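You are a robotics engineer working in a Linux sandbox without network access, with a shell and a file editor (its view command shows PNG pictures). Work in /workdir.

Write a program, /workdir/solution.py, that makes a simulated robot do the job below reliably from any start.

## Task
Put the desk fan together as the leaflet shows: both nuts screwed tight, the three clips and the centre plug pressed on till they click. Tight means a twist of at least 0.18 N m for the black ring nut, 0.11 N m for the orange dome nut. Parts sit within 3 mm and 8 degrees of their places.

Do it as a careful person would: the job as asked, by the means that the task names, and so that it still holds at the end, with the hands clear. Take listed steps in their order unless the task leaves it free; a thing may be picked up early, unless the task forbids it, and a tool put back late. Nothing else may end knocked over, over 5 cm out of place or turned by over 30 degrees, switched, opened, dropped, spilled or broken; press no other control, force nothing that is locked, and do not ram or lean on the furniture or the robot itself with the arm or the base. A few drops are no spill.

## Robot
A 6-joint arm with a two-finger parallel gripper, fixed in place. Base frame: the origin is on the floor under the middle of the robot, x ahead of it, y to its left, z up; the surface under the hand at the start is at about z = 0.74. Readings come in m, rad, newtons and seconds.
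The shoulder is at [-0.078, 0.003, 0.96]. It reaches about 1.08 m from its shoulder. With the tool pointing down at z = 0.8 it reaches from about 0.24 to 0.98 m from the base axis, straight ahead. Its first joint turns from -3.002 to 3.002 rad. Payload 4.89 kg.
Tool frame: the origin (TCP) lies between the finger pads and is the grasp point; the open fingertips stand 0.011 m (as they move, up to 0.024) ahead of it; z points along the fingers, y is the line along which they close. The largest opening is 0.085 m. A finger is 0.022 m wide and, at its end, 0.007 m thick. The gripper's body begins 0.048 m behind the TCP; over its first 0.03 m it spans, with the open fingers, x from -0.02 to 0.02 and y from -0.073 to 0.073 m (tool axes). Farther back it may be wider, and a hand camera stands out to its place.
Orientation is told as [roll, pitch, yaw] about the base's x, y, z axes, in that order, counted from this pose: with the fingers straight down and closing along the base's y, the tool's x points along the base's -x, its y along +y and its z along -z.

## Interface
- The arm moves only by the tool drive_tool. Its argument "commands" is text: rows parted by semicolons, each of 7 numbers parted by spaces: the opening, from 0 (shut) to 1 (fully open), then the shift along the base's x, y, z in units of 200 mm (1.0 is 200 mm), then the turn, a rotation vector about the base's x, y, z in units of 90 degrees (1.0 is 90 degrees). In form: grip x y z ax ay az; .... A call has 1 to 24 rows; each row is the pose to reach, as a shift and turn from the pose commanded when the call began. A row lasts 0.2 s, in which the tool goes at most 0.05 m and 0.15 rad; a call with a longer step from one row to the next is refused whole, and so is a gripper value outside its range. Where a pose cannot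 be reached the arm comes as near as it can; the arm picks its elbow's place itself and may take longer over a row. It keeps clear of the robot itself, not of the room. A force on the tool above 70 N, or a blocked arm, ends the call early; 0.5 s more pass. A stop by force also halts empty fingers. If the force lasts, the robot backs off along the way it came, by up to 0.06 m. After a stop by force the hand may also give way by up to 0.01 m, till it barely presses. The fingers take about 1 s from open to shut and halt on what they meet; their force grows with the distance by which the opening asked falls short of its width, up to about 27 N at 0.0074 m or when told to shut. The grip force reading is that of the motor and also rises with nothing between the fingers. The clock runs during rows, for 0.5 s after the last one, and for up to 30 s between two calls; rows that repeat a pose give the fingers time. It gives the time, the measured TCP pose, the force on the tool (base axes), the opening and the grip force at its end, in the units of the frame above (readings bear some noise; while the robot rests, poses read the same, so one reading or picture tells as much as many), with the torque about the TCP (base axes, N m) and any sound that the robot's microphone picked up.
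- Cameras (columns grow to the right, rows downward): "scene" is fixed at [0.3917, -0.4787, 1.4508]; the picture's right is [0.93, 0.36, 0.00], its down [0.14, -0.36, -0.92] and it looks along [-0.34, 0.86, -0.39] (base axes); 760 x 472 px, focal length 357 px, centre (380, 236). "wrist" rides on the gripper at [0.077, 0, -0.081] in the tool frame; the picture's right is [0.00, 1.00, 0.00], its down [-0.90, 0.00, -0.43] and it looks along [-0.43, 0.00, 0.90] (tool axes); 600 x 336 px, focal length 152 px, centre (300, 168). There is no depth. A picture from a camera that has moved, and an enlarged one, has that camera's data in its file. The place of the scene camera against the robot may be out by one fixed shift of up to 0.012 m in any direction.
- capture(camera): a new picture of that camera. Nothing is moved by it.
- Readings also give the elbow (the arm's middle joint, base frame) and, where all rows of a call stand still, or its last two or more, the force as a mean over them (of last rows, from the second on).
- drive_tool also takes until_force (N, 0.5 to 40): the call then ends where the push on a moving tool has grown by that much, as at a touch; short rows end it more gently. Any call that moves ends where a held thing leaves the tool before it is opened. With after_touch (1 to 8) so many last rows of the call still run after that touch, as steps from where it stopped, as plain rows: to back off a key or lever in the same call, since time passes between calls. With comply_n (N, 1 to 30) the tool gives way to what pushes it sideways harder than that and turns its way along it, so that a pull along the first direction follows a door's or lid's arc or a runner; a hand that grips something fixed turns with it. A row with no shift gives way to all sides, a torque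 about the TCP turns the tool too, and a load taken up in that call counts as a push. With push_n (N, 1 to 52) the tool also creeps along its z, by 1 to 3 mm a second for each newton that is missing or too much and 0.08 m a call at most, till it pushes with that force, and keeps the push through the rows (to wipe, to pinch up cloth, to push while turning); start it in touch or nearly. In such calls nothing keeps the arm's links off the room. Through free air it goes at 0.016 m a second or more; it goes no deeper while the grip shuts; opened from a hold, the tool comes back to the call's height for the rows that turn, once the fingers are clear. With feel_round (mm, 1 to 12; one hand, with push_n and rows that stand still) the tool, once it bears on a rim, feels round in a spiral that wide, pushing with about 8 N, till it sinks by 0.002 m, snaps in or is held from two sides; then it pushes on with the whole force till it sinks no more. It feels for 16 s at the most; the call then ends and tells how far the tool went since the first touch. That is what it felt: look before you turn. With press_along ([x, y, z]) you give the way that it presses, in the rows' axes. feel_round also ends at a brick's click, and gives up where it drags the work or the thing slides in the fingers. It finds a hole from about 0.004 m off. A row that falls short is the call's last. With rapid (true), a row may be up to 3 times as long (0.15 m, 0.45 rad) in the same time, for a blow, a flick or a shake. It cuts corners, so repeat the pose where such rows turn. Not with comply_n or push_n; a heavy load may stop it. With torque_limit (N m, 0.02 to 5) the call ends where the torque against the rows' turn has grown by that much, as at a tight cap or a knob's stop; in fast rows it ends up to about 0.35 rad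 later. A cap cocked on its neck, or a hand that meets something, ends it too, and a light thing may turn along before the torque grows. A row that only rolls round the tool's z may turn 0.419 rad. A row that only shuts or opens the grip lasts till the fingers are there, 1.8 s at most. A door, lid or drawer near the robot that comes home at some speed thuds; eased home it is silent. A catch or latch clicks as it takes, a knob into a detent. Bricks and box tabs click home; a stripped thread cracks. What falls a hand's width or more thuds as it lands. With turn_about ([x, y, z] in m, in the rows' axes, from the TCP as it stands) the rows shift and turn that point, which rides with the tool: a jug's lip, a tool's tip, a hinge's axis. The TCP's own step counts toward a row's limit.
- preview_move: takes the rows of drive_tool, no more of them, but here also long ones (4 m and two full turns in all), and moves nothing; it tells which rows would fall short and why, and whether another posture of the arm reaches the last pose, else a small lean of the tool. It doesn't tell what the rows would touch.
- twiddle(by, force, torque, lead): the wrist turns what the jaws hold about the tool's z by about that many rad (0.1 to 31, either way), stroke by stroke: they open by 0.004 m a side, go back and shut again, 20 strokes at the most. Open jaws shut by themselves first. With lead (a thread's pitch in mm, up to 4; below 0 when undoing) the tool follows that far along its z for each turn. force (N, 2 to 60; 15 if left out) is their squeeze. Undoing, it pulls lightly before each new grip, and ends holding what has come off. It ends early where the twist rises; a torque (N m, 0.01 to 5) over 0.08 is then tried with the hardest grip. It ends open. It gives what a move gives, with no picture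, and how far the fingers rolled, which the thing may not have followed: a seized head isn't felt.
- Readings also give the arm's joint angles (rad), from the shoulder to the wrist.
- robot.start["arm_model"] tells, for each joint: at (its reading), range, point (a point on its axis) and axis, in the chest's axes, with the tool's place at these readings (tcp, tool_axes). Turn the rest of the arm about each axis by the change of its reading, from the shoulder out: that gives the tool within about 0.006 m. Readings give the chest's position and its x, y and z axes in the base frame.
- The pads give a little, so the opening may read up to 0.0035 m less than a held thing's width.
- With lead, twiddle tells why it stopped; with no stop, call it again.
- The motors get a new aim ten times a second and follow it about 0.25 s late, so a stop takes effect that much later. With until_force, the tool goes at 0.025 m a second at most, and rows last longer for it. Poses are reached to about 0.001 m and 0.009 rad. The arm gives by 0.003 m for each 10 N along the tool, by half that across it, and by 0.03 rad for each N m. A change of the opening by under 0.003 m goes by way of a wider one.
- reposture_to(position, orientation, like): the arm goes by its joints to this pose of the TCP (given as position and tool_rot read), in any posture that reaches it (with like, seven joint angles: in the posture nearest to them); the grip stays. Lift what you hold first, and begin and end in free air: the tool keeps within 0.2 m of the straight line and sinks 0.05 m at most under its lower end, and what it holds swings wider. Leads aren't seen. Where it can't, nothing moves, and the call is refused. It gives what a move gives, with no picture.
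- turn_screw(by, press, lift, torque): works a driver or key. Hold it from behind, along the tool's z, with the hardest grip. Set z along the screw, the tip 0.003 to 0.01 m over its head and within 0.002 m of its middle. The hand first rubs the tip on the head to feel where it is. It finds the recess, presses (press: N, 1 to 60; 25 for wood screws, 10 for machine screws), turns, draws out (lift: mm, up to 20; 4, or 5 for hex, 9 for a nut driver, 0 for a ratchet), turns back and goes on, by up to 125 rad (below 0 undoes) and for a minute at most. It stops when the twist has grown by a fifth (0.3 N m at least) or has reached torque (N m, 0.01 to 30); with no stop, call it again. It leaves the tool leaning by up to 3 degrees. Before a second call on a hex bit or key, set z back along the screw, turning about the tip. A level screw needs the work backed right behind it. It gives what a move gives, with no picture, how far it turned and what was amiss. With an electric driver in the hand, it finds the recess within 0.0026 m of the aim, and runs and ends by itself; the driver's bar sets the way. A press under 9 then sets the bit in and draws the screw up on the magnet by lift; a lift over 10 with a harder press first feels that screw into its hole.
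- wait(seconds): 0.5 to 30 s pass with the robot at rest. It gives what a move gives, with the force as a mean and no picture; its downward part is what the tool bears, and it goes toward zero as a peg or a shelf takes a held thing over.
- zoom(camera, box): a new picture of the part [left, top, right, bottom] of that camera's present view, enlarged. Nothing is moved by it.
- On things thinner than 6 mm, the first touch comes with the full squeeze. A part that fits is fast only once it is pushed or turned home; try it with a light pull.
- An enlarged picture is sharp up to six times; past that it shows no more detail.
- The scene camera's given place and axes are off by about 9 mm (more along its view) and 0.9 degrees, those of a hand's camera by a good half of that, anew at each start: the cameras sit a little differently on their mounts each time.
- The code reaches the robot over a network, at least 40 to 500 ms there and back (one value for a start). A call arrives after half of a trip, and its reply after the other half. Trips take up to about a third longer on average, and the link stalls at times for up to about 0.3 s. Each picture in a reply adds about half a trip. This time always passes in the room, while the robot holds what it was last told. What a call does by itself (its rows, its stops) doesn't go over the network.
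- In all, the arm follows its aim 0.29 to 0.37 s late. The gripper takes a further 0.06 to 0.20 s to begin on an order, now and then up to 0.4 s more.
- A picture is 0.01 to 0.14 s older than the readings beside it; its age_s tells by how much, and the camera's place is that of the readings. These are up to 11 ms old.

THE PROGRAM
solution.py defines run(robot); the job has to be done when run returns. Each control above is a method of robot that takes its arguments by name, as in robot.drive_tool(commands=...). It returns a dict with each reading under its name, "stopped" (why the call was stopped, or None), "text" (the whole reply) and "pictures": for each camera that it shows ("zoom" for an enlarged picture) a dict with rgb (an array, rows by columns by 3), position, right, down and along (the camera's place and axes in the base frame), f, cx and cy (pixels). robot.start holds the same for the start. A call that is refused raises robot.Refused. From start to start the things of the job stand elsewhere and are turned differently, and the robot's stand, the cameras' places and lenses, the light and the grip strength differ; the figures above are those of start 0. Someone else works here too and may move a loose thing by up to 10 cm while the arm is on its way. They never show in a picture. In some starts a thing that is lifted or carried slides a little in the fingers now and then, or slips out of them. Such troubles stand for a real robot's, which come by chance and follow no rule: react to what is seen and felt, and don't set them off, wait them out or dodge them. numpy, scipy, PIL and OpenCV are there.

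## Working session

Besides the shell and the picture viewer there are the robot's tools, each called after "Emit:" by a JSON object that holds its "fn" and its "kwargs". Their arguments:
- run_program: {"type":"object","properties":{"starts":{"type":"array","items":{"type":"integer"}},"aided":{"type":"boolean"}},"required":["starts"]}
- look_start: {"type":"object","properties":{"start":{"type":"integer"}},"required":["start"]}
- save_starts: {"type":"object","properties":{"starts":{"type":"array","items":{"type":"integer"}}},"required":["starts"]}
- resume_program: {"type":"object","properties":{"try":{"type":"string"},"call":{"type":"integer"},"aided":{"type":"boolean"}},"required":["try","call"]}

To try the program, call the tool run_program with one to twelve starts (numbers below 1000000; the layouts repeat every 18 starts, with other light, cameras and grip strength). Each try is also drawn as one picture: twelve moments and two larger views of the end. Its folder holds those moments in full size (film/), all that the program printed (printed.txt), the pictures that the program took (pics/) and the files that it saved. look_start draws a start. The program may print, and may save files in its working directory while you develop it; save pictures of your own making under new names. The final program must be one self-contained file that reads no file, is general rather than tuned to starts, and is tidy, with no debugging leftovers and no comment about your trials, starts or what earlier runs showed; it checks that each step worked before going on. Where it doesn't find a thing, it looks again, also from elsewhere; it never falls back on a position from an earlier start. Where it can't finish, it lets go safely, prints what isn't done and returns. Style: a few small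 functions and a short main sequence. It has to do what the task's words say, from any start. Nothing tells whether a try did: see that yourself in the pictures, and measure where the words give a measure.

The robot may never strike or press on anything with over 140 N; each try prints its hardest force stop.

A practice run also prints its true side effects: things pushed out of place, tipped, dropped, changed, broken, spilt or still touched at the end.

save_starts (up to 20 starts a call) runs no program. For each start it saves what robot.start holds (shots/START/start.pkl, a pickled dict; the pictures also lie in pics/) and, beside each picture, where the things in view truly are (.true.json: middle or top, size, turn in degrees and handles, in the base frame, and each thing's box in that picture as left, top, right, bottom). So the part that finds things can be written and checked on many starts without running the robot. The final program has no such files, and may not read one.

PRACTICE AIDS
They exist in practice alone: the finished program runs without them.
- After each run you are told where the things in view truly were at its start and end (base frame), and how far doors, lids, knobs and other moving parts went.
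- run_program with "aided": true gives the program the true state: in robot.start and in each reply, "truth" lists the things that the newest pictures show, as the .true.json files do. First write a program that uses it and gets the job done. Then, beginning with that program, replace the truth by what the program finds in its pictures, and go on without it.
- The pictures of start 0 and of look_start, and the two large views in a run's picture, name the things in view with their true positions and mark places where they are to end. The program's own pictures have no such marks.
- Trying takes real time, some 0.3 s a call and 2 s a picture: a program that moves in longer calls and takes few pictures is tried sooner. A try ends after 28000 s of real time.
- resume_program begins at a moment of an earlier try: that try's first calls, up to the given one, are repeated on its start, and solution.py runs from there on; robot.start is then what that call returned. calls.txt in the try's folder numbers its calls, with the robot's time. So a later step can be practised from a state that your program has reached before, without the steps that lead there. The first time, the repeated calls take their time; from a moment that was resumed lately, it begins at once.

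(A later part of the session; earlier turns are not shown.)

```bash
cd /workdir; cat dev/p1_vision.py
```

```text
"""Puts the desk fan together: back guard, ring nut, rotor, dome nut, front guard, three clips, centre plug.

Every part is found by fitting its known shape to the edges in pictures of the wrist camera: where it lies,
in the fingers, and again on the fan, to check the step. Lengths are in metres, shapes in millimetres.
"""
from collections import namedtuple

import cv2
import numpy as np
from scipy.optimize import least_squares
from scipy.spatial.transform import Rotation

MM = 1e-3
X, Y, Z = np.eye(3)
SIDES = np.array([X, Y, -X, -Y])
rad = np.radians

# ---------------------------------------------------------------- geometry


def rot(vector):
    return cv2.Rodrigues(np.asarray(vector, float))[0]


def rotvec(matrix):
    return Rotation.from_matrix(matrix).as_rotvec()


def unit(v):
    return v / np.maximum(np.linalg.norm(v, axis=-1, keepdims=True), 1e-12)


def wrap(angle, period=2 * np.pi):
    return (angle + period / 2) % period - period / 2


def heading(angle):
    return np.stack([np.cos(angle), np.sin(angle), 0 * angle], -1)


def bearing(v):
    return np.arctan2(v[1], v[0])


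def between(a, b):
    return np.arccos(np.clip(a @ b, -1, 1))


def swing(a, b):
    """The shortest rotation that takes direction a to direction b."""
    normal = np.cross(a, b)
    return rot(between(a, b) * unit(normal if np.linalg.norm(normal) > 1e-9 else np.cross(a, X + 0.3 * Y)))


class Pose(namedtuple("Pose", "p R")):
    """A position and a rotation. A part has its origin in the middle of its underside and its axis along z."""

    def __matmul__(self, other):
        return Pose(self.p + self.R @ other.p, self.R @ other.R)

    def inverse(self):
        return Pose(-self.p @ self.R, self.R.T)

    def at(self, points):
        return self.p + points @ self.R.T

    def local(self, points):
        return (points - self.p) @ self.R

    def shifted(self, shift):
        return Pose(self.p + shift, self.R)

    def turned(self, turn, pivot):
        return Pose(pivot + turn @ (self.p - pivot), turn @ self.R)

    @property
    def axis(self):
        return self.R[:, 2]

    @property
    def yaw(self):
        return bearing((swing(self.axis, Z) @ self.R)[:, 0])


def upright(position, yaw=0.0):
    return Pose(np.asarray(position, float), rot(yaw * Z))


# ---------------------------------------------------------------- the shapes of the parts


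def outline(corners, step, closed=True, facing=Z):
    """Points, tangents and outward directions along a polygon that has the material on its left."""
    corners = np.asarray(corners, float)
    points, tangents = [], []
    for a, b in zip(corners if closed else corners[:-1], np.roll(corners, -1, 0)):
        count = max(1, round(np.linalg.norm(b - a) / step))
        points += [a + (b - a) * (i + 0.5) / count for i in range(count)]
        tangents += [unit(b - a)] * count
    return np.stack([np.array(points) * MM, tangents, np.cross(tangents, facing)])


def circle(radius, z, count, x=0.0, span=(0, 360)):
    """Like outline, for a circle; a falling span makes it the edge of a hole."""
    e = heading(rad(span[0] + (span[1] - span[0]) * (np.arange(count) + 0.5) / count))
    sense = np.sign(span[1] - span[0])
    return np.stack([(radius * e + [x, 0, z]) * MM, sense * np.cross(Z, e), sense * e])


def repeated(curves, times):
    return [curve @ rot(2 * np.pi * k / times * Z).T for curve in curves for k in range(times)]


class Shape:
    """Turned solids, each a profile of (radius, height, is a sharp corner), further outlines, and creases in its ends.

    The edges that tell a part from its lookalikes, or from itself overturned, are drawn with many points.
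    """

    def __init__(self, colour, radius, height, solids=(), curves=(), creases=(), symmetry=0, step=2.0):
        self.colour, self.symmetry, self.step = colour, symmetry, step * MM
        self.radius, self.height, self.middle = radius * MM, height * MM, height * MM / 2 * Z
        self.solids = [np.array(solid, float) * [MM, MM, 1] for solid in solids]
        self.curves, self.creases = curves, creases
        self.section = np.zeros((4 * 90, 4 * 110), np.uint8)
        for solid in solids:
            cv2.fillPoly(self.section, [np.round(4 * np.array(solid)[:, :2]).astype(np.int32) + [0, 4]], 1)
        self.section = cv2.erode(self.section, np.ones((3, 3), np.uint8))

    def holds(self, points):
        column = np.minimum(np.hypot(points[..., 0], points[..., 1]) * 4000 + 0.5, self.section.shape[1] - 1)
        row = np.clip(points[..., 2] * 4000 + 4.5, 0, self.section.shape[0] - 1)
        return self.section[row.astype(int), column.astype(int)] > 0

    def turned_edges(self, solid, eye):
        """The corners and side lines of one solid that show from the eye; yields (curve, is silhouette)."""
        side = np.roll(solid[:, :2], -1, 0) - solid[:, :2]
        normal = unit(side[:, ::-1] * [1, -1])
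        for i, (r, z, sharp) in enumerate(solid):
            if r == 0:
                continue
            e = heading(np.linspace(0, 2 * np.pi, max(16, int(2 * np.pi * r / self.step)), endpoint=False))
            before, after = (n[0] * (e @ eye - r) + n[1] * (eye[2] - z) > 0 for n in normal[[i - 1, i]])
            out = normal[i - 1] + normal[i]
            corner = np.stack([r * e + z * Z, e[:, [1, 0, 2]] * [-1, 1, 0], out[0] * e + out[1] * Z])
            if side[i - 1] @ normal[i] < 0 or side[i] @ normal[i - 1] < 0:
                yield corner[:, before != after], True
            if sharp:
                yield corner[:, before & after], False
            count = int(np.linalg.norm(side[i]) / self.step + 0.4)
            cosine = (r - normal[i, 1] * (eye[2] - z) / max(normal[i, 0], 1e-6)) / (np.hypot(*eye[:2]) + 1e-9)
            if normal[i, 0] > 0.2 and count and abs(cosine) < 1:
                for e in heading(bearing(eye) + np.arccos(cosine) * np.array([1, -1])):
                    along = side[i, 0] * e + side[i, 1] * Z
                    points = r * e + z * Z + np.outer((np.arange(count) + 0.5) / count, along)
                    yield np.stack(np.broadcast_arrays(points, unit(along), normal[i, 0] * e + normal[i, 1] * Z)), True

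    def edges(self, eye):
        """Points, tangents, outward directions and silhouette flags of all that the part does not hide itself."""
        found = [edge for solid in self.solids for edge in self.turned_edges(solid, eye)]
        found += [(curve, True) for curve in self.curves]
        found += [(c, False) for c in self.creases if (c[0, 0, 2] > self.middle[2]) == (eye[2] > c[0, 0, 2])]
        curve = np.concatenate([c for c, _ in found], 1)
        silhouette = np.concatenate([np.full(c.shape[1], flag) for c, flag in found])
        march = np.arange(1.0, min(2200 * self.radius, 80), 1.5)[:, None, None] * MM
        seen = ~self.holds(curve[0] + march * unit(eye - curve[0])).any(0)
        return (*curve[:, seen], silhouette[seen])


SLOT = [(31, 3.1, 3), (37, 3.1, 3), (38.5, 1.6, 3), (38.5, -1.6, 3), (37, -3.1, 3), (31, -3.1, 3), (29.5, -1.6, 3),
        (29.5, 1.6, 3)]
BLADE = [(19, -11.5, 4), (28, -16.3, 4.2), (41.3, -21.3, 3.5), (54.4, -23.1, 4.5), (65.1, -6.8, 7.1), (69.5, 6.1, 10.3),
         (63.4, 21.7, 13), (49.2, 30.9, 18.6), (41.9, 20.2, 17), (31.4, 11.6, 17.2), (21.7, 7.2, 17.1)]
TAB = [(87, -8.1, 40), (104.5, -8.1, 40), (104.5, 8.1, 40), (87, 8.1, 40)]
SHAPES = {
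    "motor": Shape("teal", 41, 0, symmetry=1, step=3, solids=[[(0, -30, 0), (41, -30, 0), (41, 0, 0), (0, 0, 0)]], curves=[
        outline([(50, -13, -13), (95, -13, -13)], 3, False), outline([(95, 13, -13), (50, 13, -13)], 3, False)]),
    "boss": Shape("white", 14, 24, step=1.2, solids=[
        [(0, 0, 0), (13.9, 0, 0), (13.9, 12.2, 0), (12.8, 14.4, 0), (0, 14.4, 0)]]),
    "board": Shape("orange", 440, 0, curves=[
        outline([(-125, -440, -62), (195, -440, -62), (195, 440, -62), (-125, 440, -62)], 20)]),
    "back guard": Shape("white", 85.5, 40, symmetry=3, step=7, solids=[
        [(14.65, 0, 0), (42, 0, 0), (42, 3, 1), (14.65, 3, 1)],
        [(82.3, 28, 0), (85.4, 28, 0), (85.4, 40, 1), (82.3, 40, 1)]],
        curves=[circle(14.65, 3, 16, span=(360, 0))] + repeated([outline(SLOT, 2), outline(TAB, 3, False)], 3)),
    "front guard": Shape("white", 85.5, 44, symmetry=3, step=7, solids=[
        [(82.4, 0, 0), (85.5, 0, 0), (85.5, 10, 0), (82.4, 10, 0)],
        [(0, 33, 0), (21.4, 33, 0), (21.4, 43.1, 0), (0, 43.1, 0)]],
        curves=[circle(21.4, 43.1, 120), circle(5.2, 42.5, 40, span=(360, 0))]
        + repeated([circle(8, 4, 12, 96.5, (-130, 130)), circle(3.6, 4, 8, 96.5, (360, 0))], 3)),
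    "rotor": Shape("blue", 69, 26, symmetry=5, curves=repeated([outline(BLADE, 6, False, unit(Z - 0.5 * Y))], 5),
                   creases=[circle(r, z, count) for z in (0.3, 25.7) for r, count in ((18.9, 60), (4.25, 24))]),
    "ring nut": Shape("black", 23, 14, step=3, solids=[
        [(14.45, 0, 1), (22.9, 0.4, 0), (22.7, 12.6, 0), (21.2, 13.8, 0), (14.4, 13.8, 1)]]),
    "dome nut": Shape("orange", 14, 17, step=2, solids=[
        [(0, 12, 0), (4.3, 12, 0), (4.3, 0.8, 1), (5.1, 0, 0), (13.85, 0, 1), (13.7, 11.7, 0), (11.4, 13.8, 0), (6, 16.2, 0),
         (0, 17, 0)]], creases=[circle(4.3, 0.7, 60)]),
    "clip": Shape("teal", 7.2, 16, step=1.2, solids=[
        [(0, 10, 0), (2.9, 10, 0), (2.9, 1.2, 1), (4.2, 0, 0), (7.1, 0, 1), (7.1, 11.4, 1), (7.1, 12.1, 0),
         (6.1, 14.5, 1), (0, 16, 0)]], creases=[circle(2.9, 1.1, 30)]),
    "plug": Shape("teal", 19.5, 22, step=2.5, solids=[
        [(0, 0, 0), (4, 0, 0), (4.9, 9.9, 0), (19.4, 9.9, 0), (19.4, 17.8, 1), (12, 21, 0), (0, 22, 0)]]),
}

# ---------------------------------------------------------------- pictures

DOWN = np.diag([-1.0, 1.0, -1.0])
CAMERA = Pose(np.array([0.077, 0, -0.0814]), np.array([[0, 1, 0], [-0.9027, 0, -0.4303], [-0.4303, 0, 0.9027]]).T)


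def fingertip(width):
    """How far the fingertips stand ahead of the TCP."""
    return np.interp(width, [0.02, 0.043, 0.065, 0.085], [0.0238, 0.0221, 0.018, 0.011])


class View:
    """A picture and its camera. mount corrects how the camera sits; width is the opening of the fingers."""

    def __init__(self, picture, mount, width):
        self.given = Pose(np.array(picture["position"]), np.array([picture[k] for k in ("right", "down", "along")]).T)
        self.tool, self.width = self.given @ CAMERA.inverse(), width
        self.f, self.centre = picture["f"], np.array([picture["cx"], picture["cy"]]) - 0.5
        self.rgb, self.maps = picture["rgb"].astype(np.float32), {}
        self.remount(mount)

    def remount(self, mount):
        self.camera = self.given @ Pose(mount[:3], rot(mount[3:]))

    def project(self, points):
        q = self.camera.local(points)
        return self.centre + self.f * q[..., :2] / np.maximum(q[..., 2:], 1e-3)

    def shows(self, points, margin=3):
        """Whether points are in the picture and not behind the fingers."""
        u = self.project(points)
        seen = ((u > margin) & (u < np.array(self.rgb.shape[1::-1]) - margin)).all(-1)
        q, eye, tip = self.tool.local(points), self.tool.local(self.camera.p), fingertip(self.width)
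        for x in (0.012, 0.0, -0.012):
            share = (x - eye[0]) / np.minimum(q[..., 0] - eye[0], -1e-6)
            gap = np.abs(eye[1] + share * (q[..., 1] - eye[1])) - self.width / 2
            back = tip - eye[2] - share * (q[..., 2] - eye[2])
            finger = (back > -MM) & (gap > 0.3 * MM) & (gap < 0.016) | (back > 0.026) & (gap > 0) | (back > 0.065)
            seen &= ~(finger & (share < 1))
        return seen

    def map(self, colour, blur):
        """How much each pixel has the colour, in units of a clear difference; for None, the picture itself."""
        key = colour, round(2 * np.log2(blur))
        if key not in self.maps:
            r, g, b = np.moveaxis(np.log(cv2.GaussianBlur(self.rgb, (0, 0), 0.6) + 12), 2, 0)
            image = {
                None: lambda: 14 * np.sqrt(self.rgb + 12),
                "teal": lambda: np.clip(np.minimum(g, b) - r - 2 * np.maximum(b - g - 0.1, 0), 0, 0.35) / 0.15,
                "blue": lambda: np.clip(np.minimum(b - g, 0.6 * (b - r)), 0.03, 0.25) / 0.1,
                "orange": lambda: np.clip(np.minimum(r - g, 0.7 * (r - b)), 0.15, 0.8) / 0.12,
                "white": lambda: np.minimum(np.minimum(r, g), b) / 0.25,
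                "black": lambda: -np.maximum(np.maximum(r, g), b) / 0.35}[colour]()
            self.maps[key] = cv2.GaussianBlur(image.astype(np.float32), (0, 0), 2 ** (key[1] / 2))
        return self.maps[key]

    def sample(self, image, pixels):
        pixels = pixels.astype(np.float32)
        return cv2.remap(image, pixels[..., 0], pixels[..., 1], cv2.INTER_LINEAR, borderMode=cv2.BORDER_REPLICATE)


Edges = namedtuple("Edges", "view points normals pixels strength grain contrast")


def find_edges(view, shape, pose, reach):
    """Looks for each edge of a shape within reach of where the pose puts it. No reach means a close look."""
    points, tangents, outward, silhouette = shape.edges(pose.local(view.camera.p))
    keep = view.shows(pose.at(points)) & (silhouette | (not reach))
    points, tangents, outward, silhouette = points[keep], tangents[keep], outward[keep], silhouette[keep]
    if len(points) < 8:
        return None
    u = view.project(pose.at(points))
    normals = unit((view.project(pose.at(points + 1e-4 * tangents)) - u)[:, ::-1] * [1, -1])
    normals *= np.sign(((view.project(pose.at(points + 1e-4 * outward)) - u) * normals).sum(1))[:, None]
    scale = view.f / view.camera.local(pose.p)[2]
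    grain = max(1.0, 0.25 * MM * scale)
    step = max(0.5 * grain, reach * scale / 7)
    offsets = step * np.arange(-10, 11)
    line = u[:, None] + offsets[:, None] * normals[:, None]
    level = view.sample(view.map(shape.colour, max(0.6, 0.6 * step)), line)
    if reach:
        response = np.maximum(level[:, 2:-4] - level[:, 4:-2], 0) * 1.5
    else:
        colours = view.sample(view.map(None, 0.7 * grain), line)
        response = np.linalg.norm(colours[:, 2:-4] - colours[:, 4:-2], axis=2) / 5
        response *= np.where(silhouette[:, None], np.clip(level[:, :-6] - level[:, 6:] + 0.3, 0.05, 1), 1)
    rows, offsets = np.arange(len(u)), offsets[3:-3]
    best = np.argmax((np.sqrt(response) * np.exp(-0.25 * (offsets / offsets[-1]) ** 2))[:, 1:-1], 1) + 1
    a, b, c = (response[rows, best + k] for k in (-1, 0, 1))
    offset = offsets[best] + step * np.clip(0.5 * (a - c) / np.minimum(a - 2 * b + c, -1e-6), -1, 1)
    strength = np.clip(1.5 * b - 0.4, 0, 1) * (b >= a) * (b >= c)
    contrast = np.clip(2 * (level[:, :5].mean(1) - level[:, -5:].mean(1)), 0, 1)[silhouette].sum() / (silhouette.sum() + 1)
    return Edges(view, points, normals, u + offset[:, None] * normals, strength, grain, contrast)


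def misses(edges, pose):
    return ((edges.view.project(pose.at(edges.points)) - edges.pixels) * edges.normals).sum(1)


def agreement(view, shape, pose):
    """For each visible edge point of a shape, how well the picture shows it there, in the shape's colour."""
    edges = find_edges(view, shape, pose, 0)
    if edges is None:
        return np.zeros(1)
    return min(1, edges.contrast / 0.3) * edges.strength / (1 + (misses(edges, pose) / 1.5 / edges.grain) ** 4)


def refine(views, shape, guess, spread, reaches):
    """Pulls a guessed pose onto the edges. spread is a 6 x 6 covariance: how far it may shift and turn."""
    pose, stiffness = guess, np.linalg.inv(spread)
    for reach in reaches:
        found = [e for e in (find_edges(view, shape, pose, reach) for view in views) if e]
        for narrowing in (1.0, 0.6, 0.4):
            middle = pose.at(shape.middle)
            hessian = stiffness.copy()
            gradient = stiffness @ np.r_[middle - guess.at(shape.middle), cv2.Rodrigues(pose.R @ guess.R.T)[0][:, 0]]
            for edges in found:
                view, points, miss = edges.view, pose.at(edges.points), misses(edges, pose)
                q = view.camera.local(points)
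                pull = np.c_[edges.normals, -(edges.normals * q[:, :2]).sum(1) / q[:, 2]] @ view.camera.R.T
                jacobian = np.c_[pull, np.cross(points - middle, pull)] * view.f / q[:, 2:]
                scale = narrowing * max(2 * edges.grain, 0.6 * reach * view.f / q[:, 2].mean())
                weight = edges.strength / (scale ** 2 + miss ** 2)
                hessian += jacobian.T @ (weight[:, None] * jacobian)
                gradient += jacobian.T @ (weight * miss)
            change = -np.linalg.solve(hessian, gradient)
            pose = pose.turned(rot(change[3:]), middle).shifted(change[:3])
    return pose


Fit = namedtuple("Fit", "score pose")


def score(view, shape, pose):
    """The share of a shape's edges that a picture shows, allowing for a slight error of the camera."""
    return agreement(view, shape, refine([view], shape, pose, spread_of(0.2, 0.1), (0,))).mean()


def fit(views, shape, guesses, spread, reach):
    """The guess that explains the most edges after refining. Its score is that of the picture that agrees least."""
    poses = [refine(views, shape, guess, spread, (reach, reach / 2, reach / 4, 0, 0)) for guess in guesses]
    best = max(poses, key=lambda pose: sum((agreement(view, shape, pose) - 0.3).sum() for view in views))
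    best = refine(views, shape, best, spread, (0, 0))
    return Fit(min(score(view, shape, best) for view in views), best)


def spread_of(shifts, turns, axes=np.eye(3)):
    """A covariance from deviations along (mm) and about (degrees) three axes."""
    frame = np.kron(np.eye(2), axes)
    return frame @ np.diag(np.r_[np.ones(3) * shifts * MM, rad(np.ones(3) * turns)] ** 2) @ frame.T
```

```bash
cd /workdir; cat dev/p2_arm.py dev/p3_bench.py
```

```text
# ---------------------------------------------------------------- the arm

SHOULDER = np.array([0.06, 0.0, 0.96])


def azimuth(point):
    """The angle of the first joint that puts the wrist over a point."""
    away = (point - SHOULDER)[:2]
    return bearing(away) - np.arcsin(0.134 / max(0.2, np.linalg.norm(away)))


def posture(tool):
    """How far the arm is stretched, how its last joint stands, and where the housings at the forearm's end are."""
    wrist = tool.at(-0.242 * Z)
    across = heading(azimuth(wrist) + np.pi / 2)
    out = unit(np.cross(tool.axis, across))
    housing = wrist - 0.1 * out
    stretch = np.linalg.norm(np.cross(housing - SHOULDER, across))
    return stretch, np.arctan2(tool.R[:, 1] @ out, -tool.R[:, 0] @ out), [housing, housing - 0.13 * across]


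def reachable(tool):
    stretch, roll, _ = posture(tool)
    return 0.2 < stretch < 0.8 and abs(roll) < 2.9


def drawn_in(tool):
    """The pose, moved toward the robot till it is within reach."""
    while posture(tool)[0] > 0.805:
        tool = tool.shifted(0.005 * unit(SHOULDER - tool.at(-0.242 * Z)))
    return tool


def hand(position, yaw, lean=np.zeros(3)):
    """A tool pose with the fingers down, then tipped by the rotation vector lean. The camera is opposite the yaw."""
    return Pose(np.asarray(position, float), rot(lean) @ rot(yaw * Z) @ DOWN)


def coordinates(tool):
    """Position, lean and yaw of a tool pose, such that blending them keeps the last joint in its range."""
    lean, near = swing(Z, -tool.axis), azimuth(tool.at(-0.242 * Z)) - posture(tool)[1]
    return np.r_[tool.p, rotvec(lean)[:2], near + wrap(bearing((lean.T @ tool.R @ DOWN)[:, 0]) - near)]


def path(stations, step=0.045, turn=0.14):
    """Tool poses from the first station through the others, at most step metres and turn radians apart."""
    stations, poses = [coordinates(station) for station in stations], []
    for here, there in zip(stations, stations[1:]):
        shift, lean, yaw = map(np.linalg.norm, np.split(there - here, [3, 5]))
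        count = int(max(shift / step, (lean + yaw) / turn)) + 1
        poses += [hand(c[:3], c[5], np.r_[c[3:5], 0]) for c in np.linspace(here, there, count + 1)[1:]]
    return poses


def gripper_balls(width):
    """Centres in the tool frame, and radii, of balls that outline the fingers, gripper, camera and wrist."""
    tip, balls = fingertip(width), []
    for back, half, outward in ((0, 11, (0, 7)), (9, 11, (9,)), (19, 11, (14,)), (33, 13, (19,)), (46, 19, (30,))):
        balls += [(x * MM, side * (width / 2 + y * MM), tip - back * MM, 0)
                  for x in np.linspace(-half, half, 4) for y in outward for side in (1, -1)]
    balls += [(x, y, z, 0.012) for x in (-0.009, 0.009) for y in (-0.058, -0.03, 0.03, 0.058) for z in (-0.056, -0.075)]
    balls += [(0, 0, -z, radius) for z, radius in ((0.095, 0.04), (0.13, 0.042), (0.18, 0.045), (0.242, 0.06))]
    balls += [(0.08, y, -0.088, 0.024) for y in (-0.012, 0.012)]
    return np.array(balls)


class Arm:
    """Motion and pictures. Moves count from the measured pose, which takes out the arm's small errors."""

    def __init__(self, robot):
        self.robot, self.opening, self.mount = robot, 1.0, np.zeros(6)
        self.held, self.grip, self.clicks = None, None, 0
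        self.note(robot.start)

    def note(self, reply):
        self.pose = Pose(np.array(reply["position"]), Rotation.from_euler("xyz", reply["tool_rot"]).as_matrix() @ DOWN)
        self.width, self.stopped, self.text = reply["gripper_width"], reply["stopped"], reply["text"]
        heard = "".join(line for line in self.text.splitlines() if line.startswith("heard"))
        self.clicks += heard.count("snap") - heard.count("pop")

    def rows(self, poses, **options):
        for first in range(0, len(poses), 24):
            origin = poses[first - 1] if first else self.pose
            rows = [np.r_[self.opening, (pose.p - origin.p) / 0.2, rotvec(pose.R @ origin.R.T) / (np.pi / 2)]
                    for pose in poses[first:first + 24]]
            commands = "; ".join(" ".join(f"{x:.6f}" for x in row) for row in rows)
            self.note(self.robot.drive_tool(commands=commands, **options))
            if self.stopped:
                break

    def move(self, *goals, step=0.045, turn=0.14):
        self.rows(path([self.pose, *goals, goals[-1]], step, turn))

    def probe(self, goal, force, step=2 * MM):
        """Goes slowly toward the goal; tells whether a push of that force stopped it."""
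        self.rows(path([self.pose, goal], step), until_force=force)
        return bool(self.stopped)

    def settle(self, goal, points, tolerance):
        """Corrects the pose till these points of the tool frame are where the goal puts them."""
        for _ in range(4):
            errors = goal.at(points) - self.pose.at(points)
            if np.linalg.norm(errors * [1, 1, 0.3], axis=1).max() < tolerance:
                break
            turned = self.pose.turned(rot(0.7 * rotvec(goal.R @ self.pose.R.T)), self.pose.at(points).mean(0))
            self.rows(path([self.pose, turned.shifted(0.7 * errors.mean(0))]))

    def roll(self, angle, advance=0.0, **options):
        """Turns the tool about its own axis."""
        shares = np.linspace(0, 1, int(abs(angle) / 0.4) + 2)[1:]
        self.rows([self.pose @ upright(share * advance * Z, share * angle) for share in shares], **options)

    def set_opening(self, width):
        self.opening = np.interp(width, [0, 0.0165, 0.0431, 0.0852], [0, 0.2, 0.5, 1])

    def fingers(self, width):
        self.set_opening(width)
        self.rows([self.pose])

    def look(self, point=None, size=None):
        """A picture of the wrist camera: all it sees, or enlarged on a thing of this size at this point."""
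        if point is None:
            picture = self.robot.capture(camera="wrist")["pictures"]["wrist"]
        else:
            q = (self.pose @ CAMERA).local(point)
            half = np.clip(76 * size / q[2], 28, 167) * np.array([600 / 336, 1])
            middle = np.clip([300, 168] + 152 * q[:2] / q[2], half, [600, 336] - half)
            box = [float(x) for x in np.r_[middle - half, middle + half]]
            picture = self.robot.zoom(camera="wrist", box=box)["pictures"]["zoom"]
        return View(picture, self.mount, self.width)

# ---------------------------------------------------------------- what is known of the bench


class Failure(Exception):
    """The job cannot go on."""


# guide: the thing that a part is lined up on. width, waist: where the fingers take it. Its heights over the motor's
# face: entry, where it needs aim; rest, where a light push brings it at least; seat, where it is home.
# tiers: the rings that it fills (inner and outer radius, bottom, top).
Part = namedtuple("Part", "guide width waist entry rest seat tiers")
PARTS = {name: Part(guide, *(np.multiply(size, MM) for size in sizes)) for name, (guide, *sizes) in {
    "back guard": ("motor", 3, 31, 14.5, 1.5, 0, [(0, 55, 0, 6), (55, 75, 3, 18), (75, 86, 15, 40)]),
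    "ring nut": ("back guard", 43.5, 9, 14.5, 11.3, 3, [(0, 23, 0, 14)]),
    "rotor": ("ring nut", 37, 23.5, 59, 27, 24.2, [(0, 19, 0, 26), (0, 69, 0, 18)]),
    "dome nut": ("rotor", 28, 7.5, 59, 56.8, 50, [(0, 14, 0, 17)]),
    "front guard": ("back guard", 43, 39.5, 55, 42, 40, [(0, 21.5, 0, 44), (0, 72, 0, 34), (0, 86, 0, 20)]),
    "clip": ("front guard", 14.3, 8.5, 55, 50, 44.6, [(0, 7.5, 0, 16)]),
    "plug": ("front guard", 39, 15, 83.5, 80, 74.3, [(0, 19.5, 0, 22)])}.items()}
THREADS = {"ring nut": (1.5 * MM, 0.26), "dome nut": (1.25 * MM, 0.17)}  # pitch, and the twist to tighten it with
CLICKING = ("clip", "plug")
TABLE_TOP = 0.74
TABLE, BOARD = -0.074, -0.062  # from the motor's face
STUDS = 0.0965 * heading(rad([0, 120, 240]))

# An obstacle below a pose: a rectangle of half sides hx and hy, grown by outer and hollowed by inner.
Block = namedtuple("Block", "pose hx hy outer inner depth", defaults=(0, 0, 0, -np.inf, 1))


def box(frame, x, y, top):
    return Block(frame @ upright([np.mean(x), np.mean(y), top]), np.ptp(x) / 2, np.ptp(y) / 2)


def blocks_of(name, pose):
    blocks = [Block(pose @ upright(top * Z), outer=outer, inner=inner or -np.inf, depth=top - bottom)
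              for inner, outer, bottom, top in PARTS[name].tiers]
    if name == "back guard":
        blocks += [Block(pose @ upright(stud + 0.055 * Z), outer=0.01, depth=0.02) for stud in STUDS]
    return blocks


def gap(blocks, points):
    """How far each point is from the nearest block; negative inside."""
    nearest = np.full(points.shape[:-1], np.inf)
    for block in blocks:
        x, y, z = np.moveaxis(block.pose.local(points), -1, 0)
        x, y = np.abs(x) - block.hx, np.abs(y) - block.hy
        aside = np.sqrt(np.maximum(x, 0) ** 2 + np.maximum(y, 0) ** 2) + np.minimum(np.maximum(x, y), 0)
        aside, over = np.maximum(aside - block.outer, block.inner - aside), np.maximum(z, -z - block.depth)
        nearest = np.minimum(nearest, np.maximum(np.maximum(aside, over), 0.7 * (aside + over)))
    return nearest


def outline_balls(name, pose):
    """Points round the edges of a part, in the form of gripper_balls."""
    around = heading(rad(np.arange(0, 360, 20)))
    points = [radius * around + z * Z for _, radius, *heights in PARTS[name].tiers for z in heights]
    return np.pad(pose.at(np.concatenate(points)), ((0, 0), (0, 1)))


def room(blocks, tools, balls):
    """The least distance between the blocks and the balls that the tool carries, over several poses."""
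    return (gap(blocks, np.array([tool.at(balls[:, :3]) for tool in tools])) - balls[:, 3]).min()


def arm_room(blocks, tools):
    """The same for the housings at the end of the forearm."""
    return gap(blocks, np.array([posture(tool)[2] for tool in tools])).min() - 0.065


def crowding(distance, wish):
    """A cost that rises from 0 at the wished distance to 1 at contact, and steeply beyond."""
    lack = np.maximum(1 - distance / wish, 0)
    return lack ** 2 + 4 * np.maximum(lack - 1, 0)


def cheapest(options, penalty):
    """Of (cost, option) pairs, the option whose cost and penalty add up to the least."""
    least, best = np.inf, None
    for cost, option in sorted(options, key=lambda pair: pair[0]):
        if cost >= least:
            break
        total = cost + penalty(option)
        if total < least:
            least, best = total, option
    if best is None:
        raise Failure("a place is out of the arm's reach")
    return best


def hidden(blocks, eye, points):
    """Whether blocks stand between points and an eye above them."""
    rise = (eye - points) / (eye - points)[..., 2:]
    return np.any([gap(blocks, points + height * rise) < 0.004 for height in np.arange(0, 0.14, 0.015)], 0)


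CELL = 2.5 * MM
Spot = namedtuple("Spot", "strength p")
# Seen from above: the ring that a thing fills with its colour, and one that it leaves free (radii in millimetres).
RINGS = {"motor": (18, 38, 50, 66), "back guard": (22, 38, 52, 76), "ring nut": (14, 22, 29, 37),
         "rotor": (0, 58, 76, 90), "dome nut": (0, 11, 21, 29), "front guard": (26, 74, 98, 118),
         "clip": (0, 5, 14, 20), "plug": (0, 16, 28, 36)}
# What a thing may be mistaken for, and within what distance of that it is not looked for.
LOOKALIKES = {"clip": {"plug": 0.026}, "dome nut": {"back guard": 0.02},
              "front guard": {"back guard": 0.1, "rotor": 0.09}}


def grid_about(point, reach):
    x, y = np.mgrid[-reach:reach:CELL, -reach:reach:CELL]
    return point + np.stack([x, y, 0 * x], -1)


def ring_sum(image, inner, outer):
    cells = int(outer * MM / CELL)
    distance = np.hypot(*np.mgrid[-cells:cells + 1, -cells:cells + 1]) * CELL / MM
    kernel = ((distance >= inner) & (distance <= outer)).astype(np.float32)
    return cv2.filter2D(image.astype(np.float32), -1, kernel / kernel.sum(), borderType=cv2.BORDER_CONSTANT) + 1e-4


def shrunk(image, cells):
    return cv2.erode(image.astype(np.float32), np.ones((2 * cells + 1,) * 2, np.uint8))


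def find_spots(view, name, grid, seen):
    """The places on a grid of points where the picture looks like the thing, and the cells where it surely is not."""
    level = view.sample(view.map(SHAPES[name].colour, 0.6), view.project(grid))
    if name == "back guard":
        level = shrunk(level, 2)
    if name == "front guard":
        level = 5 * np.abs(level - cv2.GaussianBlur(level, (0, 0), 1.6))
    (inside, filled), (outside, free, square) = ([ring_sum(seen * level ** power, *radii) for power in range(count)]
                                                 for radii, count in ((RINGS[name][:2], 2), (RINGS[name][2:], 3)))
    told = (inside > (0.65 if RINGS[name][1] > 50 else 0.9)) & (outside > 0.4)
    patchy = np.sqrt(np.abs(square / outside - (free / outside) ** 2))
    heat, inner, spots = told * (filled / inside - free / outside - 0.5 * patchy), shrunk(told, 1), []
    absent = told & (heat < (0.1 if name == "front guard" else 0.25))
    while len(spots) < 6 and heat.max() > 0.25:
        row, column = np.unravel_index(heat.argmax(), heat.shape)
        spots += [Spot(heat[row, column], grid[row, column])] * int(inner[row, column])
        cv2.circle(heat, (int(column), int(row)), int(2.2 * SHAPES[name].radius / CELL), 0, -1)
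    return spots, absent


class Bench:
    """The board, the fan as far as it is built, and where loose parts were last seen.

    The frames of board and fan have their origin in the middle of the motor's face and x toward the fan's foot.
    """

    def __init__(self, fan):
        self.board = self.fan = fan
        self.built, self.spots = [], {name: [] for name in PARTS}

    def floor(self):
        return [box(self.board, (-2, 2), (-2, 2), TABLE), box(self.board, (-0.125, 0.195), (-0.44, 0.44), BOARD)]

    def body(self):
        discs = [Block(self.board @ upright(top * Z), outer=radius)
                 for radius, top in ((0.054, -0.05), (0.045, 0), (0.014, 0.015), (0.005, 0.059))]
        return discs + [box(self.board, (0.04, 0.115), (-0.04, 0.04), -0.008),
                        box(self.board, (0.115, 0.143), (-0.053, 0.053), 0.043)]

    def backdrop(self):
        """The leaflet, the cloths beside it and the wall."""
        return [Block(self.board @ Pose(np.array([0.312, 0, 0.059]), rot(rad(-54) * Y)), 0.165, 0.245),
                box(self.board, (0.21, 0.5), (0.22, 0.8), -0.01), box(self.board, (0.21, 0.5), (-0.8, -0.22), -0.01),
                box(self.board, (0.41, 2), (-2, 2), 0.9)]

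    def mounted(self):
        return [block for part in self.built for block in blocks_of(*part)]

    def top(self):
        """The height of the fan's highest point over the motor's face."""
        return max([0.059] + [PARTS[name].seat + SHAPES[name].height for name, _ in self.built])

    def fixed(self):
        wooden_block = box(self.board, (-0.016, 0.016), (-0.4, -0.36), BOARD + 0.013)
        return self.body() + self.backdrop() + self.mounted() + [wooden_block]

    def wanted(self, name):
        return (3 if name == "clip" else 1) - [built for built, _ in self.built].count(name)

    def loose(self, but, near):
        """The loose parts as obstacles, without the one of that name which is nearest to a point."""
        blocks = []
        for name in PARTS:
            for point in sorted(self.likely(name), key=lambda point: np.linalg.norm(point - near))[name == but:]:
                blocks += blocks_of(name, upright(self.ground(point) + 3 * MM * Z))
        return blocks

    def likely(self, name):
        return [spot.p for spot in self.spots[name][:self.wanted(name)] if spot.strength > 0.6]

    def anywhere(self):
        """Rough obstacles for travelling: loose parts may lie anywhere, since someone may have moved them."""
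        tops = [block.pose.p[2] for name in filter(self.wanted, PARTS) for block in blocks_of(name, upright(0 * Z))]
        fan = Block(upright(self.board.p + self.top() * Z), outer=0.11 if self.built else 0.05)
        return self.body() + self.backdrop()[:3] + [fan, box(self.board, (-2, 2), (-2, 2), BOARD + max([0.02] + tops))]

    def forget(self, name, point):
        near = SHAPES[name].radius + 0.01
        self.spots[name] = [spot for spot in self.spots[name] if np.linalg.norm((spot.p - point)[:2]) > near]

    def expect(self, name, point):
        self.forget(name, point)
        self.spots[name].insert(0, Spot(9.0, point))

    def places(self, name):
        """The poses in which a part would be home, for each way that it may be turned."""
        home = self.fan @ upright(PARTS[name].seat * Z)
        if name == "clip":
            home = self.fan @ upright(-STUDS[-self.wanted(name)] + PARTS[name].seat * Z)
        turns = np.arange(60, 360, 120) if "guard" in name else np.arange(0, 360, 10)
        return [home @ upright(0 * Z, turn) for turn in rad(turns)]

    def offset(self, name, pose):
        """How far a part is from its place: aside, above, and turned or tipped (in radians)."""
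        home = min(self.places(name), key=lambda place: abs(wrap(place.yaw - pose.yaw)))
        turn = abs(wrap(home.yaw - pose.yaw)) if "guard" in name else 0
        return np.linalg.norm((pose.p - home.p)[:2]), (pose.p - home.p)[2], max(turn, between(pose.axis, Z))

    def from_axis(self, points):
        return np.linalg.norm((points - self.fan.p)[..., :2], axis=-1)

    def ground(self, points):
        """The points, brought down on to the table or the board."""
        low = points * [1, 1, 0] + (self.board.p[2] + TABLE) * Z
        return low + (BOARD - TABLE) * (gap(self.floor()[1:], low) < 0)[..., None] * Z

    def deck(self, points):
        """The points, brought down on to the fan, or else the ground."""
        low = self.ground(points)
        for height in np.arange(0, self.top(), 0.004):
            level = points * [1, 1, 0] + (self.fan.p[2] + height) * Z
            low = np.where(gap(self.body()[:2] + self.mounted(), level)[..., None] < MM, level, low)
        return low

    def update(self, view):
        """Replaces the spots in the part of the bench that a wide picture shows well."""
        eye = view.camera.p
        ground = self.ground(grid_about(eye, 1.2 * (eye - self.board.p - BOARD * Z)[2]))
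        seen = (unit(eye - ground)[..., 2] > 0.64) & view.shows(ground + 0.01 * Z)
        seen &= gap(self.backdrop(), ground) > 0.005
        seen[seen] = ~hidden(self.body(), eye, ground[seen] + 0.01 * Z)
        for name in filter(self.wanted, ("plug", *list(PARTS)[:-1])):
            grid = ground + min(SHAPES[name].height / 2, 0.005 if name == "back guard" else 1) * Z
            spots, absent = find_spots(view, name, grid, shrunk(seen, 1))
            empty = grid[shrunk(absent & ~self.shaded(eye, grid), 4) > 0][:, :2]
            kept = [s for s in self.spots[name] if not (np.abs(empty - s.p[:2]).max(1) < CELL).any()]
            self.spots[name] = self.distinct(name, spots, kept)

    def shaded(self, eye, grid):
        """Whether the mounted guard may cover points."""
        level = grid + (eye - grid) * (self.fan.p[2] + 0.03 - grid[..., 2:]) / (eye - grid)[..., 2:]
        return bool(self.built) & (self.from_axis(level) < 0.11)

    def distinct(self, name, new, old):
        """The spots, strongest first, without those that repeat another or are some other thing of that colour."""
        apart = {name: SHAPES[name].radius + 0.007, **LOOKALIKES.get(name, {})}
        taken = [(pose.p, other) for other, pose in self.built if other in apart]
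        taken += [(s.p, other) for other in LOOKALIKES.get(name, {}) for s in self.spots[other][:self.wanted(other)]]
        kept, ranks = [], [(s.strength, s) for s in new] + [(0.6 * min(s.strength, 2), s) for s in old]
        for _, spot in sorted(ranks, key=lambda rank: -rank[0]):
            if all(np.linalg.norm((spot.p - p)[:2]) > apart[other] for p, other in taken):
                kept.append(spot)
                taken.append((spot.p, name))
        return sorted(kept, key=lambda spot: -spot.strength)
```

```bash
cd /workdir; sed -n 1,340p dev/p4_job.py
```

```text
# ---------------------------------------------------------------- getting about and looking


def carried(arm):
    """The balls that outline the hand and what it holds."""
    balls = gripper_balls(max(arm.width, 0.085 * arm.opening))
    return np.r_[balls, outline_balls(arm.held, arm.grip)] if arm.held else balls


def travel(arm, bench, goal):
    """Goes to the goal over all that may be in the way. A part is kept low, so that it cannot fall far."""
    blocks, balls, step = bench.anywhere(), carried(arm), 0.03 if arm.held else 0.045
    route = [arm.pose] + path([arm.pose, goal], step)

    def raised(tool, level):
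        return drawn_in(tool.shifted((level - tool.p[2]) * Z))

    def is_clear(tool):
        return min(room(blocks, [tool], balls), arm_room(blocks, [tool])) > 0.01

    needs = []
    for tool in route:
        needs.append(min(arm.pose.p[2], goal.p[2]) if arm.held else tool.p[2])
        while needs[-1] < bench.board.p[2] + 0.3 and not is_clear(raised(tool, needs[-1])):
            needs[-1] += 0.008
    levels = [min(max(needs[:i + 2]), max(needs[max(i - 1, 0):])) for i in range(len(route))]
    arm.move(*map(raised, route, levels), goal, step=step)


def viewpoint(arm, bench, point, distance, other=None):
    """Brings the open hand to where its camera sees a point well, from another side than the other view did."""
    blocks, here, options = bench.fixed() + bench.floor(), coordinates(arm.pose), []
    covering = [block for block in bench.fixed() if gap([block], point) > 0.02]
    for yaw in rad(np.arange(0, 360, 20)):
        for lean in [0 * Z] + [tilt * heading(way) for tilt in (0.3, 0.6) for way in rad(np.arange(0, 360, 45))]:
            tool = drawn_in(hand(point, yaw, lean) @ upright(-distance * Z))
            cost = np.linalg.norm(lean) + 0.15 * abs(coordinates(tool)[5] - here[5])
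            if other:
                cost += 4 * crowding(between(unit(tool.at(CAMERA.p) - point), unit(other.camera.p - point)), 0.7)
            if abs(posture(tool)[1]) < 2.8:
                options.append((cost + 20 * np.linalg.norm(tool.local(point) - distance * Z), tool))

    def penalty(tool):
        nearest = min(room(blocks, [tool], gripper_balls(0.085)), arm_room(blocks, [tool]))
        return 5 * crowding(nearest, 0.015) + 0.5 * hidden(covering, tool.at(CAMERA.p), point + 0.012 * SIDES).sum()

    arm.set_opening(0.085)
    travel(arm, bench, cheapest(options, penalty))


def look_at(arm, name, point, margin=0.012):
    return arm.look(point, 2.4 * SHAPES[name].radius + margin)


def sight_motor(arm, centre, reach):
    """Where a wide picture shows the motor's face, each place with the direction of the fan's foot."""
    view, grid = arm.look(), grid_about(centre, reach)
    ways = rad(np.arange(0, 360, 2))
    for spot in find_spots(view, "motor", grid, view.shows(grid))[0][:3]:
        rays = spot.p - 0.01 * Z + np.arange(0.052, 0.11, 0.003)[:, None, None] * heading(ways)
        teal = (view.sample(view.map("teal", 0.6), view.project(rays)) * view.shows(rays)).mean(0)
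        yield upright(spot.p, ways[sum(np.roll(teal, k) for k in range(-6, 7)).argmax()])


def find_fan(arm):
    """Looks over the table for the motor; returns its rough pose."""
    ahead = bearing(arm.pose.p - SHOULDER)
    for side in (0, 0.6, -0.6, 1.2, -1.2):
        position = SHOULDER + 0.45 * heading(ahead + side) + 0.16 * Z
        arm.move(hand(position, azimuth(position)))
        for sighting in list(sight_motor(arm, np.r_[position[:2], TABLE_TOP - TABLE], 0.6)):
            facing = azimuth(sighting.p)
            arm.move(drawn_in(hand(sighting.p + 0.24 * Z + 0.06 * heading(facing), facing)))
            for guess in sight_motor(arm, sighting.p, 0.2):
                found = fit([arm.look(guess.p, 0.2)], SHAPES["motor"], [guess], spread_of(10, (1, 1, 5)), 0.008)
                if found.score > 0.4:
                    return upright(found.pose.p, found.pose.yaw)
    raise Failure("the fan's body was not found")


# For each picture of the motor: the hand's turn, its lean to the side, and the motor's place in the tool frame.
CALIBRATION = [(0, 0, (0, 0, 0.3)), (-1.5, -0.6, (0, 0, 0.1)), (-1.5, 0.6, (0.1, 0, 0.06)), (0, 0.6, (0.05, -0.13, 0.1)),
               (0, -0.6, (0.05, 0.13, 0.1)), (1.5, -0.6, (0, 0, 0.1)), (1.5, 0, (0, 0, 0.1))]


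def calibrate(arm, motor):
    """Sees the motor from all sides, to learn both its pose and how the camera sits on the hand."""
    views, facing = [], azimuth(motor.p)
    for turn, lean, offset in CALIBRATION:
        tool = hand(motor.p, facing + turn, lean * heading(facing)) @ upright(-np.array(offset))
        travel(arm, Bench(motor), drawn_in(tool))
        views.append(arm.look(motor.p, 0.14))
    poses = [fit([view], SHAPES["motor"], [motor], spread_of(8, (1, 1, 3)), 0.008).pose for view in views]
    change, scale = np.zeros(12), np.r_[[0.01] * 3, [0.02] * 3, [0.02] * 3, 0.003, 0.003, 0.1]

    def apply(change):
        for view in views:
            view.remount(change[:6])
        return motor.turned(rot(change[9:]), motor.p).shifted(change[6:9])

    def errors(change):
        pose = apply(change)
        return np.concatenate([misses(e, pose) * e.strength for e in edges if e] + [change / scale])

    for _ in range(4):
        edges = [find_edges(view, SHAPES[name], pose, 0) for view, pose in zip(views, poses) for name in ("motor", "boss")]
        change = least_squares(errors, change, loss="cauchy", f_scale=0.7, x_scale=scale).x
        poses = [apply(change)] * len(views)
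    if np.median([score(view, SHAPES["boss"], poses[0]) for view in views]) < 0.4:
        raise Failure("the camera could not be set up on the motor")
    arm.mount = change[:6]
    return upright(poses[0].p, poses[0].yaw)


# Places over the board and turns of the hand from which the bench is looked over; the second set peers under the fan.
SURVEYS = [[(-0.03, 0.29, 0), (-0.06, 0, 0), (0.15, -0.08, 90), (-0.03, -0.29, 0)],
           [(0.08, -0.42, 90), (-0.13, -0.22, 0), (-0.13, 0.22, 0), (0.08, 0.42, -90), (0.12, 0.1, -90), (0, -0.15, 90)]]


def survey(arm, bench, stations):
    """Takes wide pictures from high over the board and notes what they show."""
    views = []
    arm.set_opening(0.085)
    for x, y, turn in stations:
        travel(arm, bench, drawn_in(hand(bench.board.at(np.array([x, y, 0.2])), bench.board.yaw + rad(turn))))
        views.append(arm.look())
        bench.update(views[-1])
    return views


def attitudes(name, point):
    """Guesses for a part that lies on the surface at a point: upright, tipped, on its side or overturned."""
    shape = SHAPES[name]
    if shape.symmetry:
        turns = [rot(yaw * Z) @ rot(flip * X) for flip in (0, np.pi) for yaw in np.arange(0, 2 * np.pi / shape.symmetry, 0.2)]
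    else:
        tilts = [(0, 1), (33, 6), (90, 8)] + [(150, 4), (180, 1)] * (name != "ring nut")
        turns = [rot(rad(tilt) * heading(2 * np.pi * k / count)) for tilt, count in tilts for k in range(count)]
    poses = [Pose(point - turn @ shape.middle, turn) for turn in turns]
    return [pose.shifted((point[2] - outline_balls(name, pose)[:, 2].min()) * Z) for pose in poses]


def identify(views, name, point):
    """The best fit of a part that lies, in whatever way, on the surface near a point."""
    shape, free, resting = SHAPES[name], spread_of(10, 15), spread_of((10, 10, 0.02), (0.05, 0.05, 15))
    reach = min(0.004 + 0.2 * shape.radius, 0.014)
    rough = fit(views, shape, attitudes(name, point), free, reach).pose
    rough = fit(views, shape, [rough.shifted(0.7 * reach * way) for way in (0 * Z, Z, -Z, *SIDES)], free, reach).pose
    middle = rough.at(shape.middle)
    guesses = attitudes(name, np.r_[middle[:2], point[2]])
    again = [rough] + [pose.shifted(middle - pose.at(shape.middle)) for pose in guesses]
    if shape.symmetry:
        again += [rough @ upright(0 * Z, turn) for turn in np.arange(0.2, 2 * np.pi / shape.symmetry, 0.2)]
    rivals = fit(views, shape, again, free, reach / 2), fit(views, shape, guesses, resting, reach / 2)
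    return fit(views, shape, [rival.pose for rival in rivals], free, 0)


def stand_off(name):
    """From how far a part is looked at."""
    return 0.075 + 0.45 * SHAPES[name].radius


def seen_on_bench(arm, bench, name):
    """Goes to the likeliest spots of a part; yields the ground there if a near picture bears the spot out."""
    tried = []
    for _ in range(6):
        spots = [s.p for s in bench.spots[name] if all(np.linalg.norm(s.p - p) > 0.015 for p in tried)]
        if not spots or len(tried) > 1:
            return
        viewpoint(arm, bench, spots[0], stand_off(name))
        bench.update(arm.look())
        near = [s.p for s in bench.spots[name] if np.linalg.norm(s.p - spots[0]) < 0.012 + 0.4 * SHAPES[name].radius]
        if near:
            tried.append(near[0])
            yield bench.ground(near[0])
            bench.update(arm.look())


def seen_on_fan(arm, bench, name):
    """Looks down on the fan; yields the places where a part may have come to lie on it, or its own place."""
    shape, home = SHAPES[name], bench.places(name)[0].p
    viewpoint(arm, bench, bench.fan.p + bench.top() * Z, 0.09)
    view, grid = arm.look(), grid_about(bench.fan.p + 0.035 * bool(bench.built) * Z, 0.15 + shape.radius)
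    grid = (grid if shape.symmetry else bench.deck(grid)) + shape.middle
    spots = bench.distinct(name, find_spots(view, name, grid, view.shows(grid))[0], [])
    points = [spot.p - shape.middle for spot in spots if spot.p[2] > bench.fan.p[2] and spot.strength > 0.5][:2]
    for point in points + [home + 0.003 * Z]:
        viewpoint(arm, bench, point + shape.middle, stand_off(name))
        yield point


def sightings(arm, bench, name, astray):
    """Yields places where a part may lie, searching more and more widely; the fan comes first if it went astray there."""
    if astray:
        yield from seen_on_fan(arm, bench, name)
    yield from seen_on_bench(arm, bench, name)
    for stations in 2 * SURVEYS:
        survey(arm, bench, stations)
        yield from seen_on_bench(arm, bench, name)
        if stations is SURVEYS[0]:
            yield from seen_on_fan(arm, bench, name)


def locate(arm, bench, name, astray=False):
    """Finds a part; returns its pose and two close pictures of it."""
    shape = SHAPES[name]
    for point in sightings(arm, bench, name, astray):
        views = [look_at(arm, name, point + shape.middle, 0.03)]
        viewpoint(arm, bench, point + shape.middle, stand_off(name), views[0])
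        views.append(look_at(arm, name, point + shape.middle, 0.03))
        found = identify(views, name, point)
        if found.score > 0.42:
            bench.expect(name, found.pose.at(shape.middle))
            return levelled(name, found.pose), views
        bench.forget(name, point)
    raise Failure(f"the {name} was not found")


def levelled(name, pose):
    """A small part that seems to lean just a little stands upright."""
    if SHAPES[name].symmetry or between(pose.axis, Z) > rad(5):
        return pose
    return pose.turned(swing(pose.axis, Z), pose.at(SHAPES[name].middle))


# ---------------------------------------------------------------- taking and setting down

# How far the hand may lean with its camera up and with its camera down, and how far the fingertips reach past a waist.
CAMERA_UP, CAMERA_DOWN, BITE = rad(62), rad(30), 4 * MM


def skew(grip):
    """How far a held part's top leans toward the camera."""
    return np.arctan2(grip.axis[0], -grip.axis[2])


def fit_to_mount(name, angle):
    return abs(angle) < (0.2 if name == "clip" else 0.45)


def rim_grasps(part):
    """Grasps on the back guard's rim, between its tabs."""
    tip = fingertip(0)
    for way in rad([45, 75, 165, 195, 285, 315]):
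        for side in (1, -1):
            place = part @ upright(0.0839 * heading(way) + PARTS["back guard"].waist * Z, way + side * np.pi / 2)
            for lean in (0, 0.2, -0.2):
                yield 3 * abs(lean), place @ Pose(0 * Z, rot(lean * Y) @ DOWN) @ upright((BITE - tip) * Z)


def hub_grasps(part):
    """Grasps on the short end of an overturned rotor's hub, where the blades leave room, leaning so as to turn it over."""
    for way in rad(np.arange(6, 360, 72)):
        place = part @ upright(0 * Z, way) @ Pose(0 * Z, rot((np.pi - CAMERA_DOWN) * Y) @ DOWN)
        yield 0, place @ upright([-3 * MM, 0, 4.5 * MM - fingertip(PARTS["rotor"].width)])


def waist_grasps(name, part):
    """Grasps across a round part. One that leans far from its axis means setting it down and taking it anew."""
    spec, level = PARTS[name], unit(np.cross(Z, part.axis + 1e-6 * X))
    part = Pose(part.at(spec.waist * Z), np.array([np.cross(level, part.axis), level, part.axis]).T)
    for lean in rad([0, 8, -8, 16, -16, 24, -24, 35, 48, 60, 70, 78, 90, -90, 105, -105, 120, 135, 152, 165, 180]):
        direct = fit_to_mount(name, lean)
        cost = 2 * abs(lean) if direct else 2.5 + 4 * max(lean - CAMERA_UP - 0.3, 0) + 6 * (lean < -CAMERA_DOWN)
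        liked = 3 if name == "clip" or not direct else 0
        for roll in rad(np.arange(0, 360, 10)):
            place = part @ Pose(0 * Z, rot(roll * Z) @ rot(lean * Y) @ DOWN)
            slant, uneven = between(-place.axis, Z), abs(place.R[2, 1])
            if slant < CAMERA_UP + 0.05 and uneven < 0.4:
                for aside in (liked, 6.5, -3.5, -6.5):
                    for bite, extra in ((BITE, 0), (1.5 * MM, 0.7)):
                        yield (cost + slant ** 2 + uneven + extra + 0.15 * abs(aside - liked),
                               place @ upright([aside * MM, 0, bite - fingertip(spec.width)]))


def before(grasp):
    """Where the hand waits before a grasp."""
    return grasp @ upright(-(0.028 + 0.06 * between(-grasp.axis, Z) ** 2) * Z)


def plan_grasp(bench, name, part, failed):
    """The best grasp that has room and is unlike those that failed, with the opening to go in with."""
    blocks, width = bench.fixed() + bench.loose(name, part.p), PARTS[name].width
    grasps = (rim_grasps(part) if name == "back guard" else
              hub_grasps(part) if name == "rotor" and part.axis[2] < 0 else waist_grasps(name, part))
    options = [(cost + 0.15 * abs(posture(tool)[1]) + extra, (tool, width + play)) for cost, tool in grasps
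               if reachable(tool) for play, extra in ((0.012, 0), (0.007, 0.3))]

    def penalty(option):
        tool, balls = option[0], np.r_[gripper_balls(option[1]), gripper_balls(width)[:16]]
        way_in = [drawn_in(before(tool).shifted(rise * Z)) for rise in (0, 0.04, 0.08)]
        likeness = [np.linalg.norm(rotvec(tool.R @ old.R.T)) for old in failed if np.linalg.norm(old.p - tool.p) < 0.03]
        return (6 * crowding(room(blocks, [tool], balls), 0.009) + 3 * crowding(room(bench.floor(), [tool], balls), 0.003)
                + 6 * crowding(room(blocks, way_in, balls), 0.006) + sum(3 * crowding(angle, 0.8) for angle in likeness)
                + 6 * crowding(arm_room(blocks + bench.floor(), [tool] + way_in), 0.02))

    return cheapest(options, penalty)


def is_holding(arm):
    return arm.width > 0.3 * PARTS[arm.held].width


def check_grip(arm, fresh=False):
    """Measures how the part sits in the fingers now; tells whether it is still there.

    One picture tells little of a small part's distance, so it counts as unmoved unless the picture says otherwise.
    """
    name, shape = arm.held, SHAPES[arm.held]
    if abs(arm.width - PARTS[name].width) > min(0.005, 0.7 * PARTS[name].width):
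        return False
    view = look_at(arm, name, (arm.pose @ arm.grip).at(shape.middle), 0.022)
    guess, axes = view.tool @ arm.grip, view.tool.R
    if name != "back guard":
        guess = guess.shifted(-arm.grip.at(PARTS[name].waist * Z)[1] * axes[:, 1])
    slides = [guess.shifted(axes @ [x, 0, z] * MM) for x in (0, -5, 5) for z in (0, -5, 5)]
    if shape.symmetry:
        slides += [guess.turned(rot(turn * Z), view.tool.p) for turn in (-0.1, 0.1)]
        found = fit([view], shape, slides, spread_of(8, 8), 0.006)
    else:
        swivel = 10 if shape.radius > shape.height else 0.3
        found = fit([view], shape, slides, spread_of((5, 0.2, 5), (0.5, swivel, 1), axes), 0.003)
        steady = fit([view], shape, [guess], spread_of((0.3 if fresh else 0.03, 0.2, 0.01), (0.5, 0.15, 1), axes), 0.001)
        found = steady if steady.score > min(0.5, 0.8 * found.score) else found
    if found.score > 0.3:
        arm.grip = view.tool.inverse() @ found.pose
    return found.score > 0.3


def let_go(arm, retreat=0.026):
    """Opens a little and draws back."""
    name, arm.held = arm.held, None
    arm.fingers(PARTS[name].width + 0.012)
    arm.move(drawn_in((arm.pose @ upright(-retreat * Z)).shifted(0.012 * Z)), step=0.015)


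def pick(arm, bench, name, part, views, failed):
    """Takes a part that was found in these pictures; tells whether it is in the fingers."""
    shape, waist = SHAPES[name], PARTS[name].waist * Z
```

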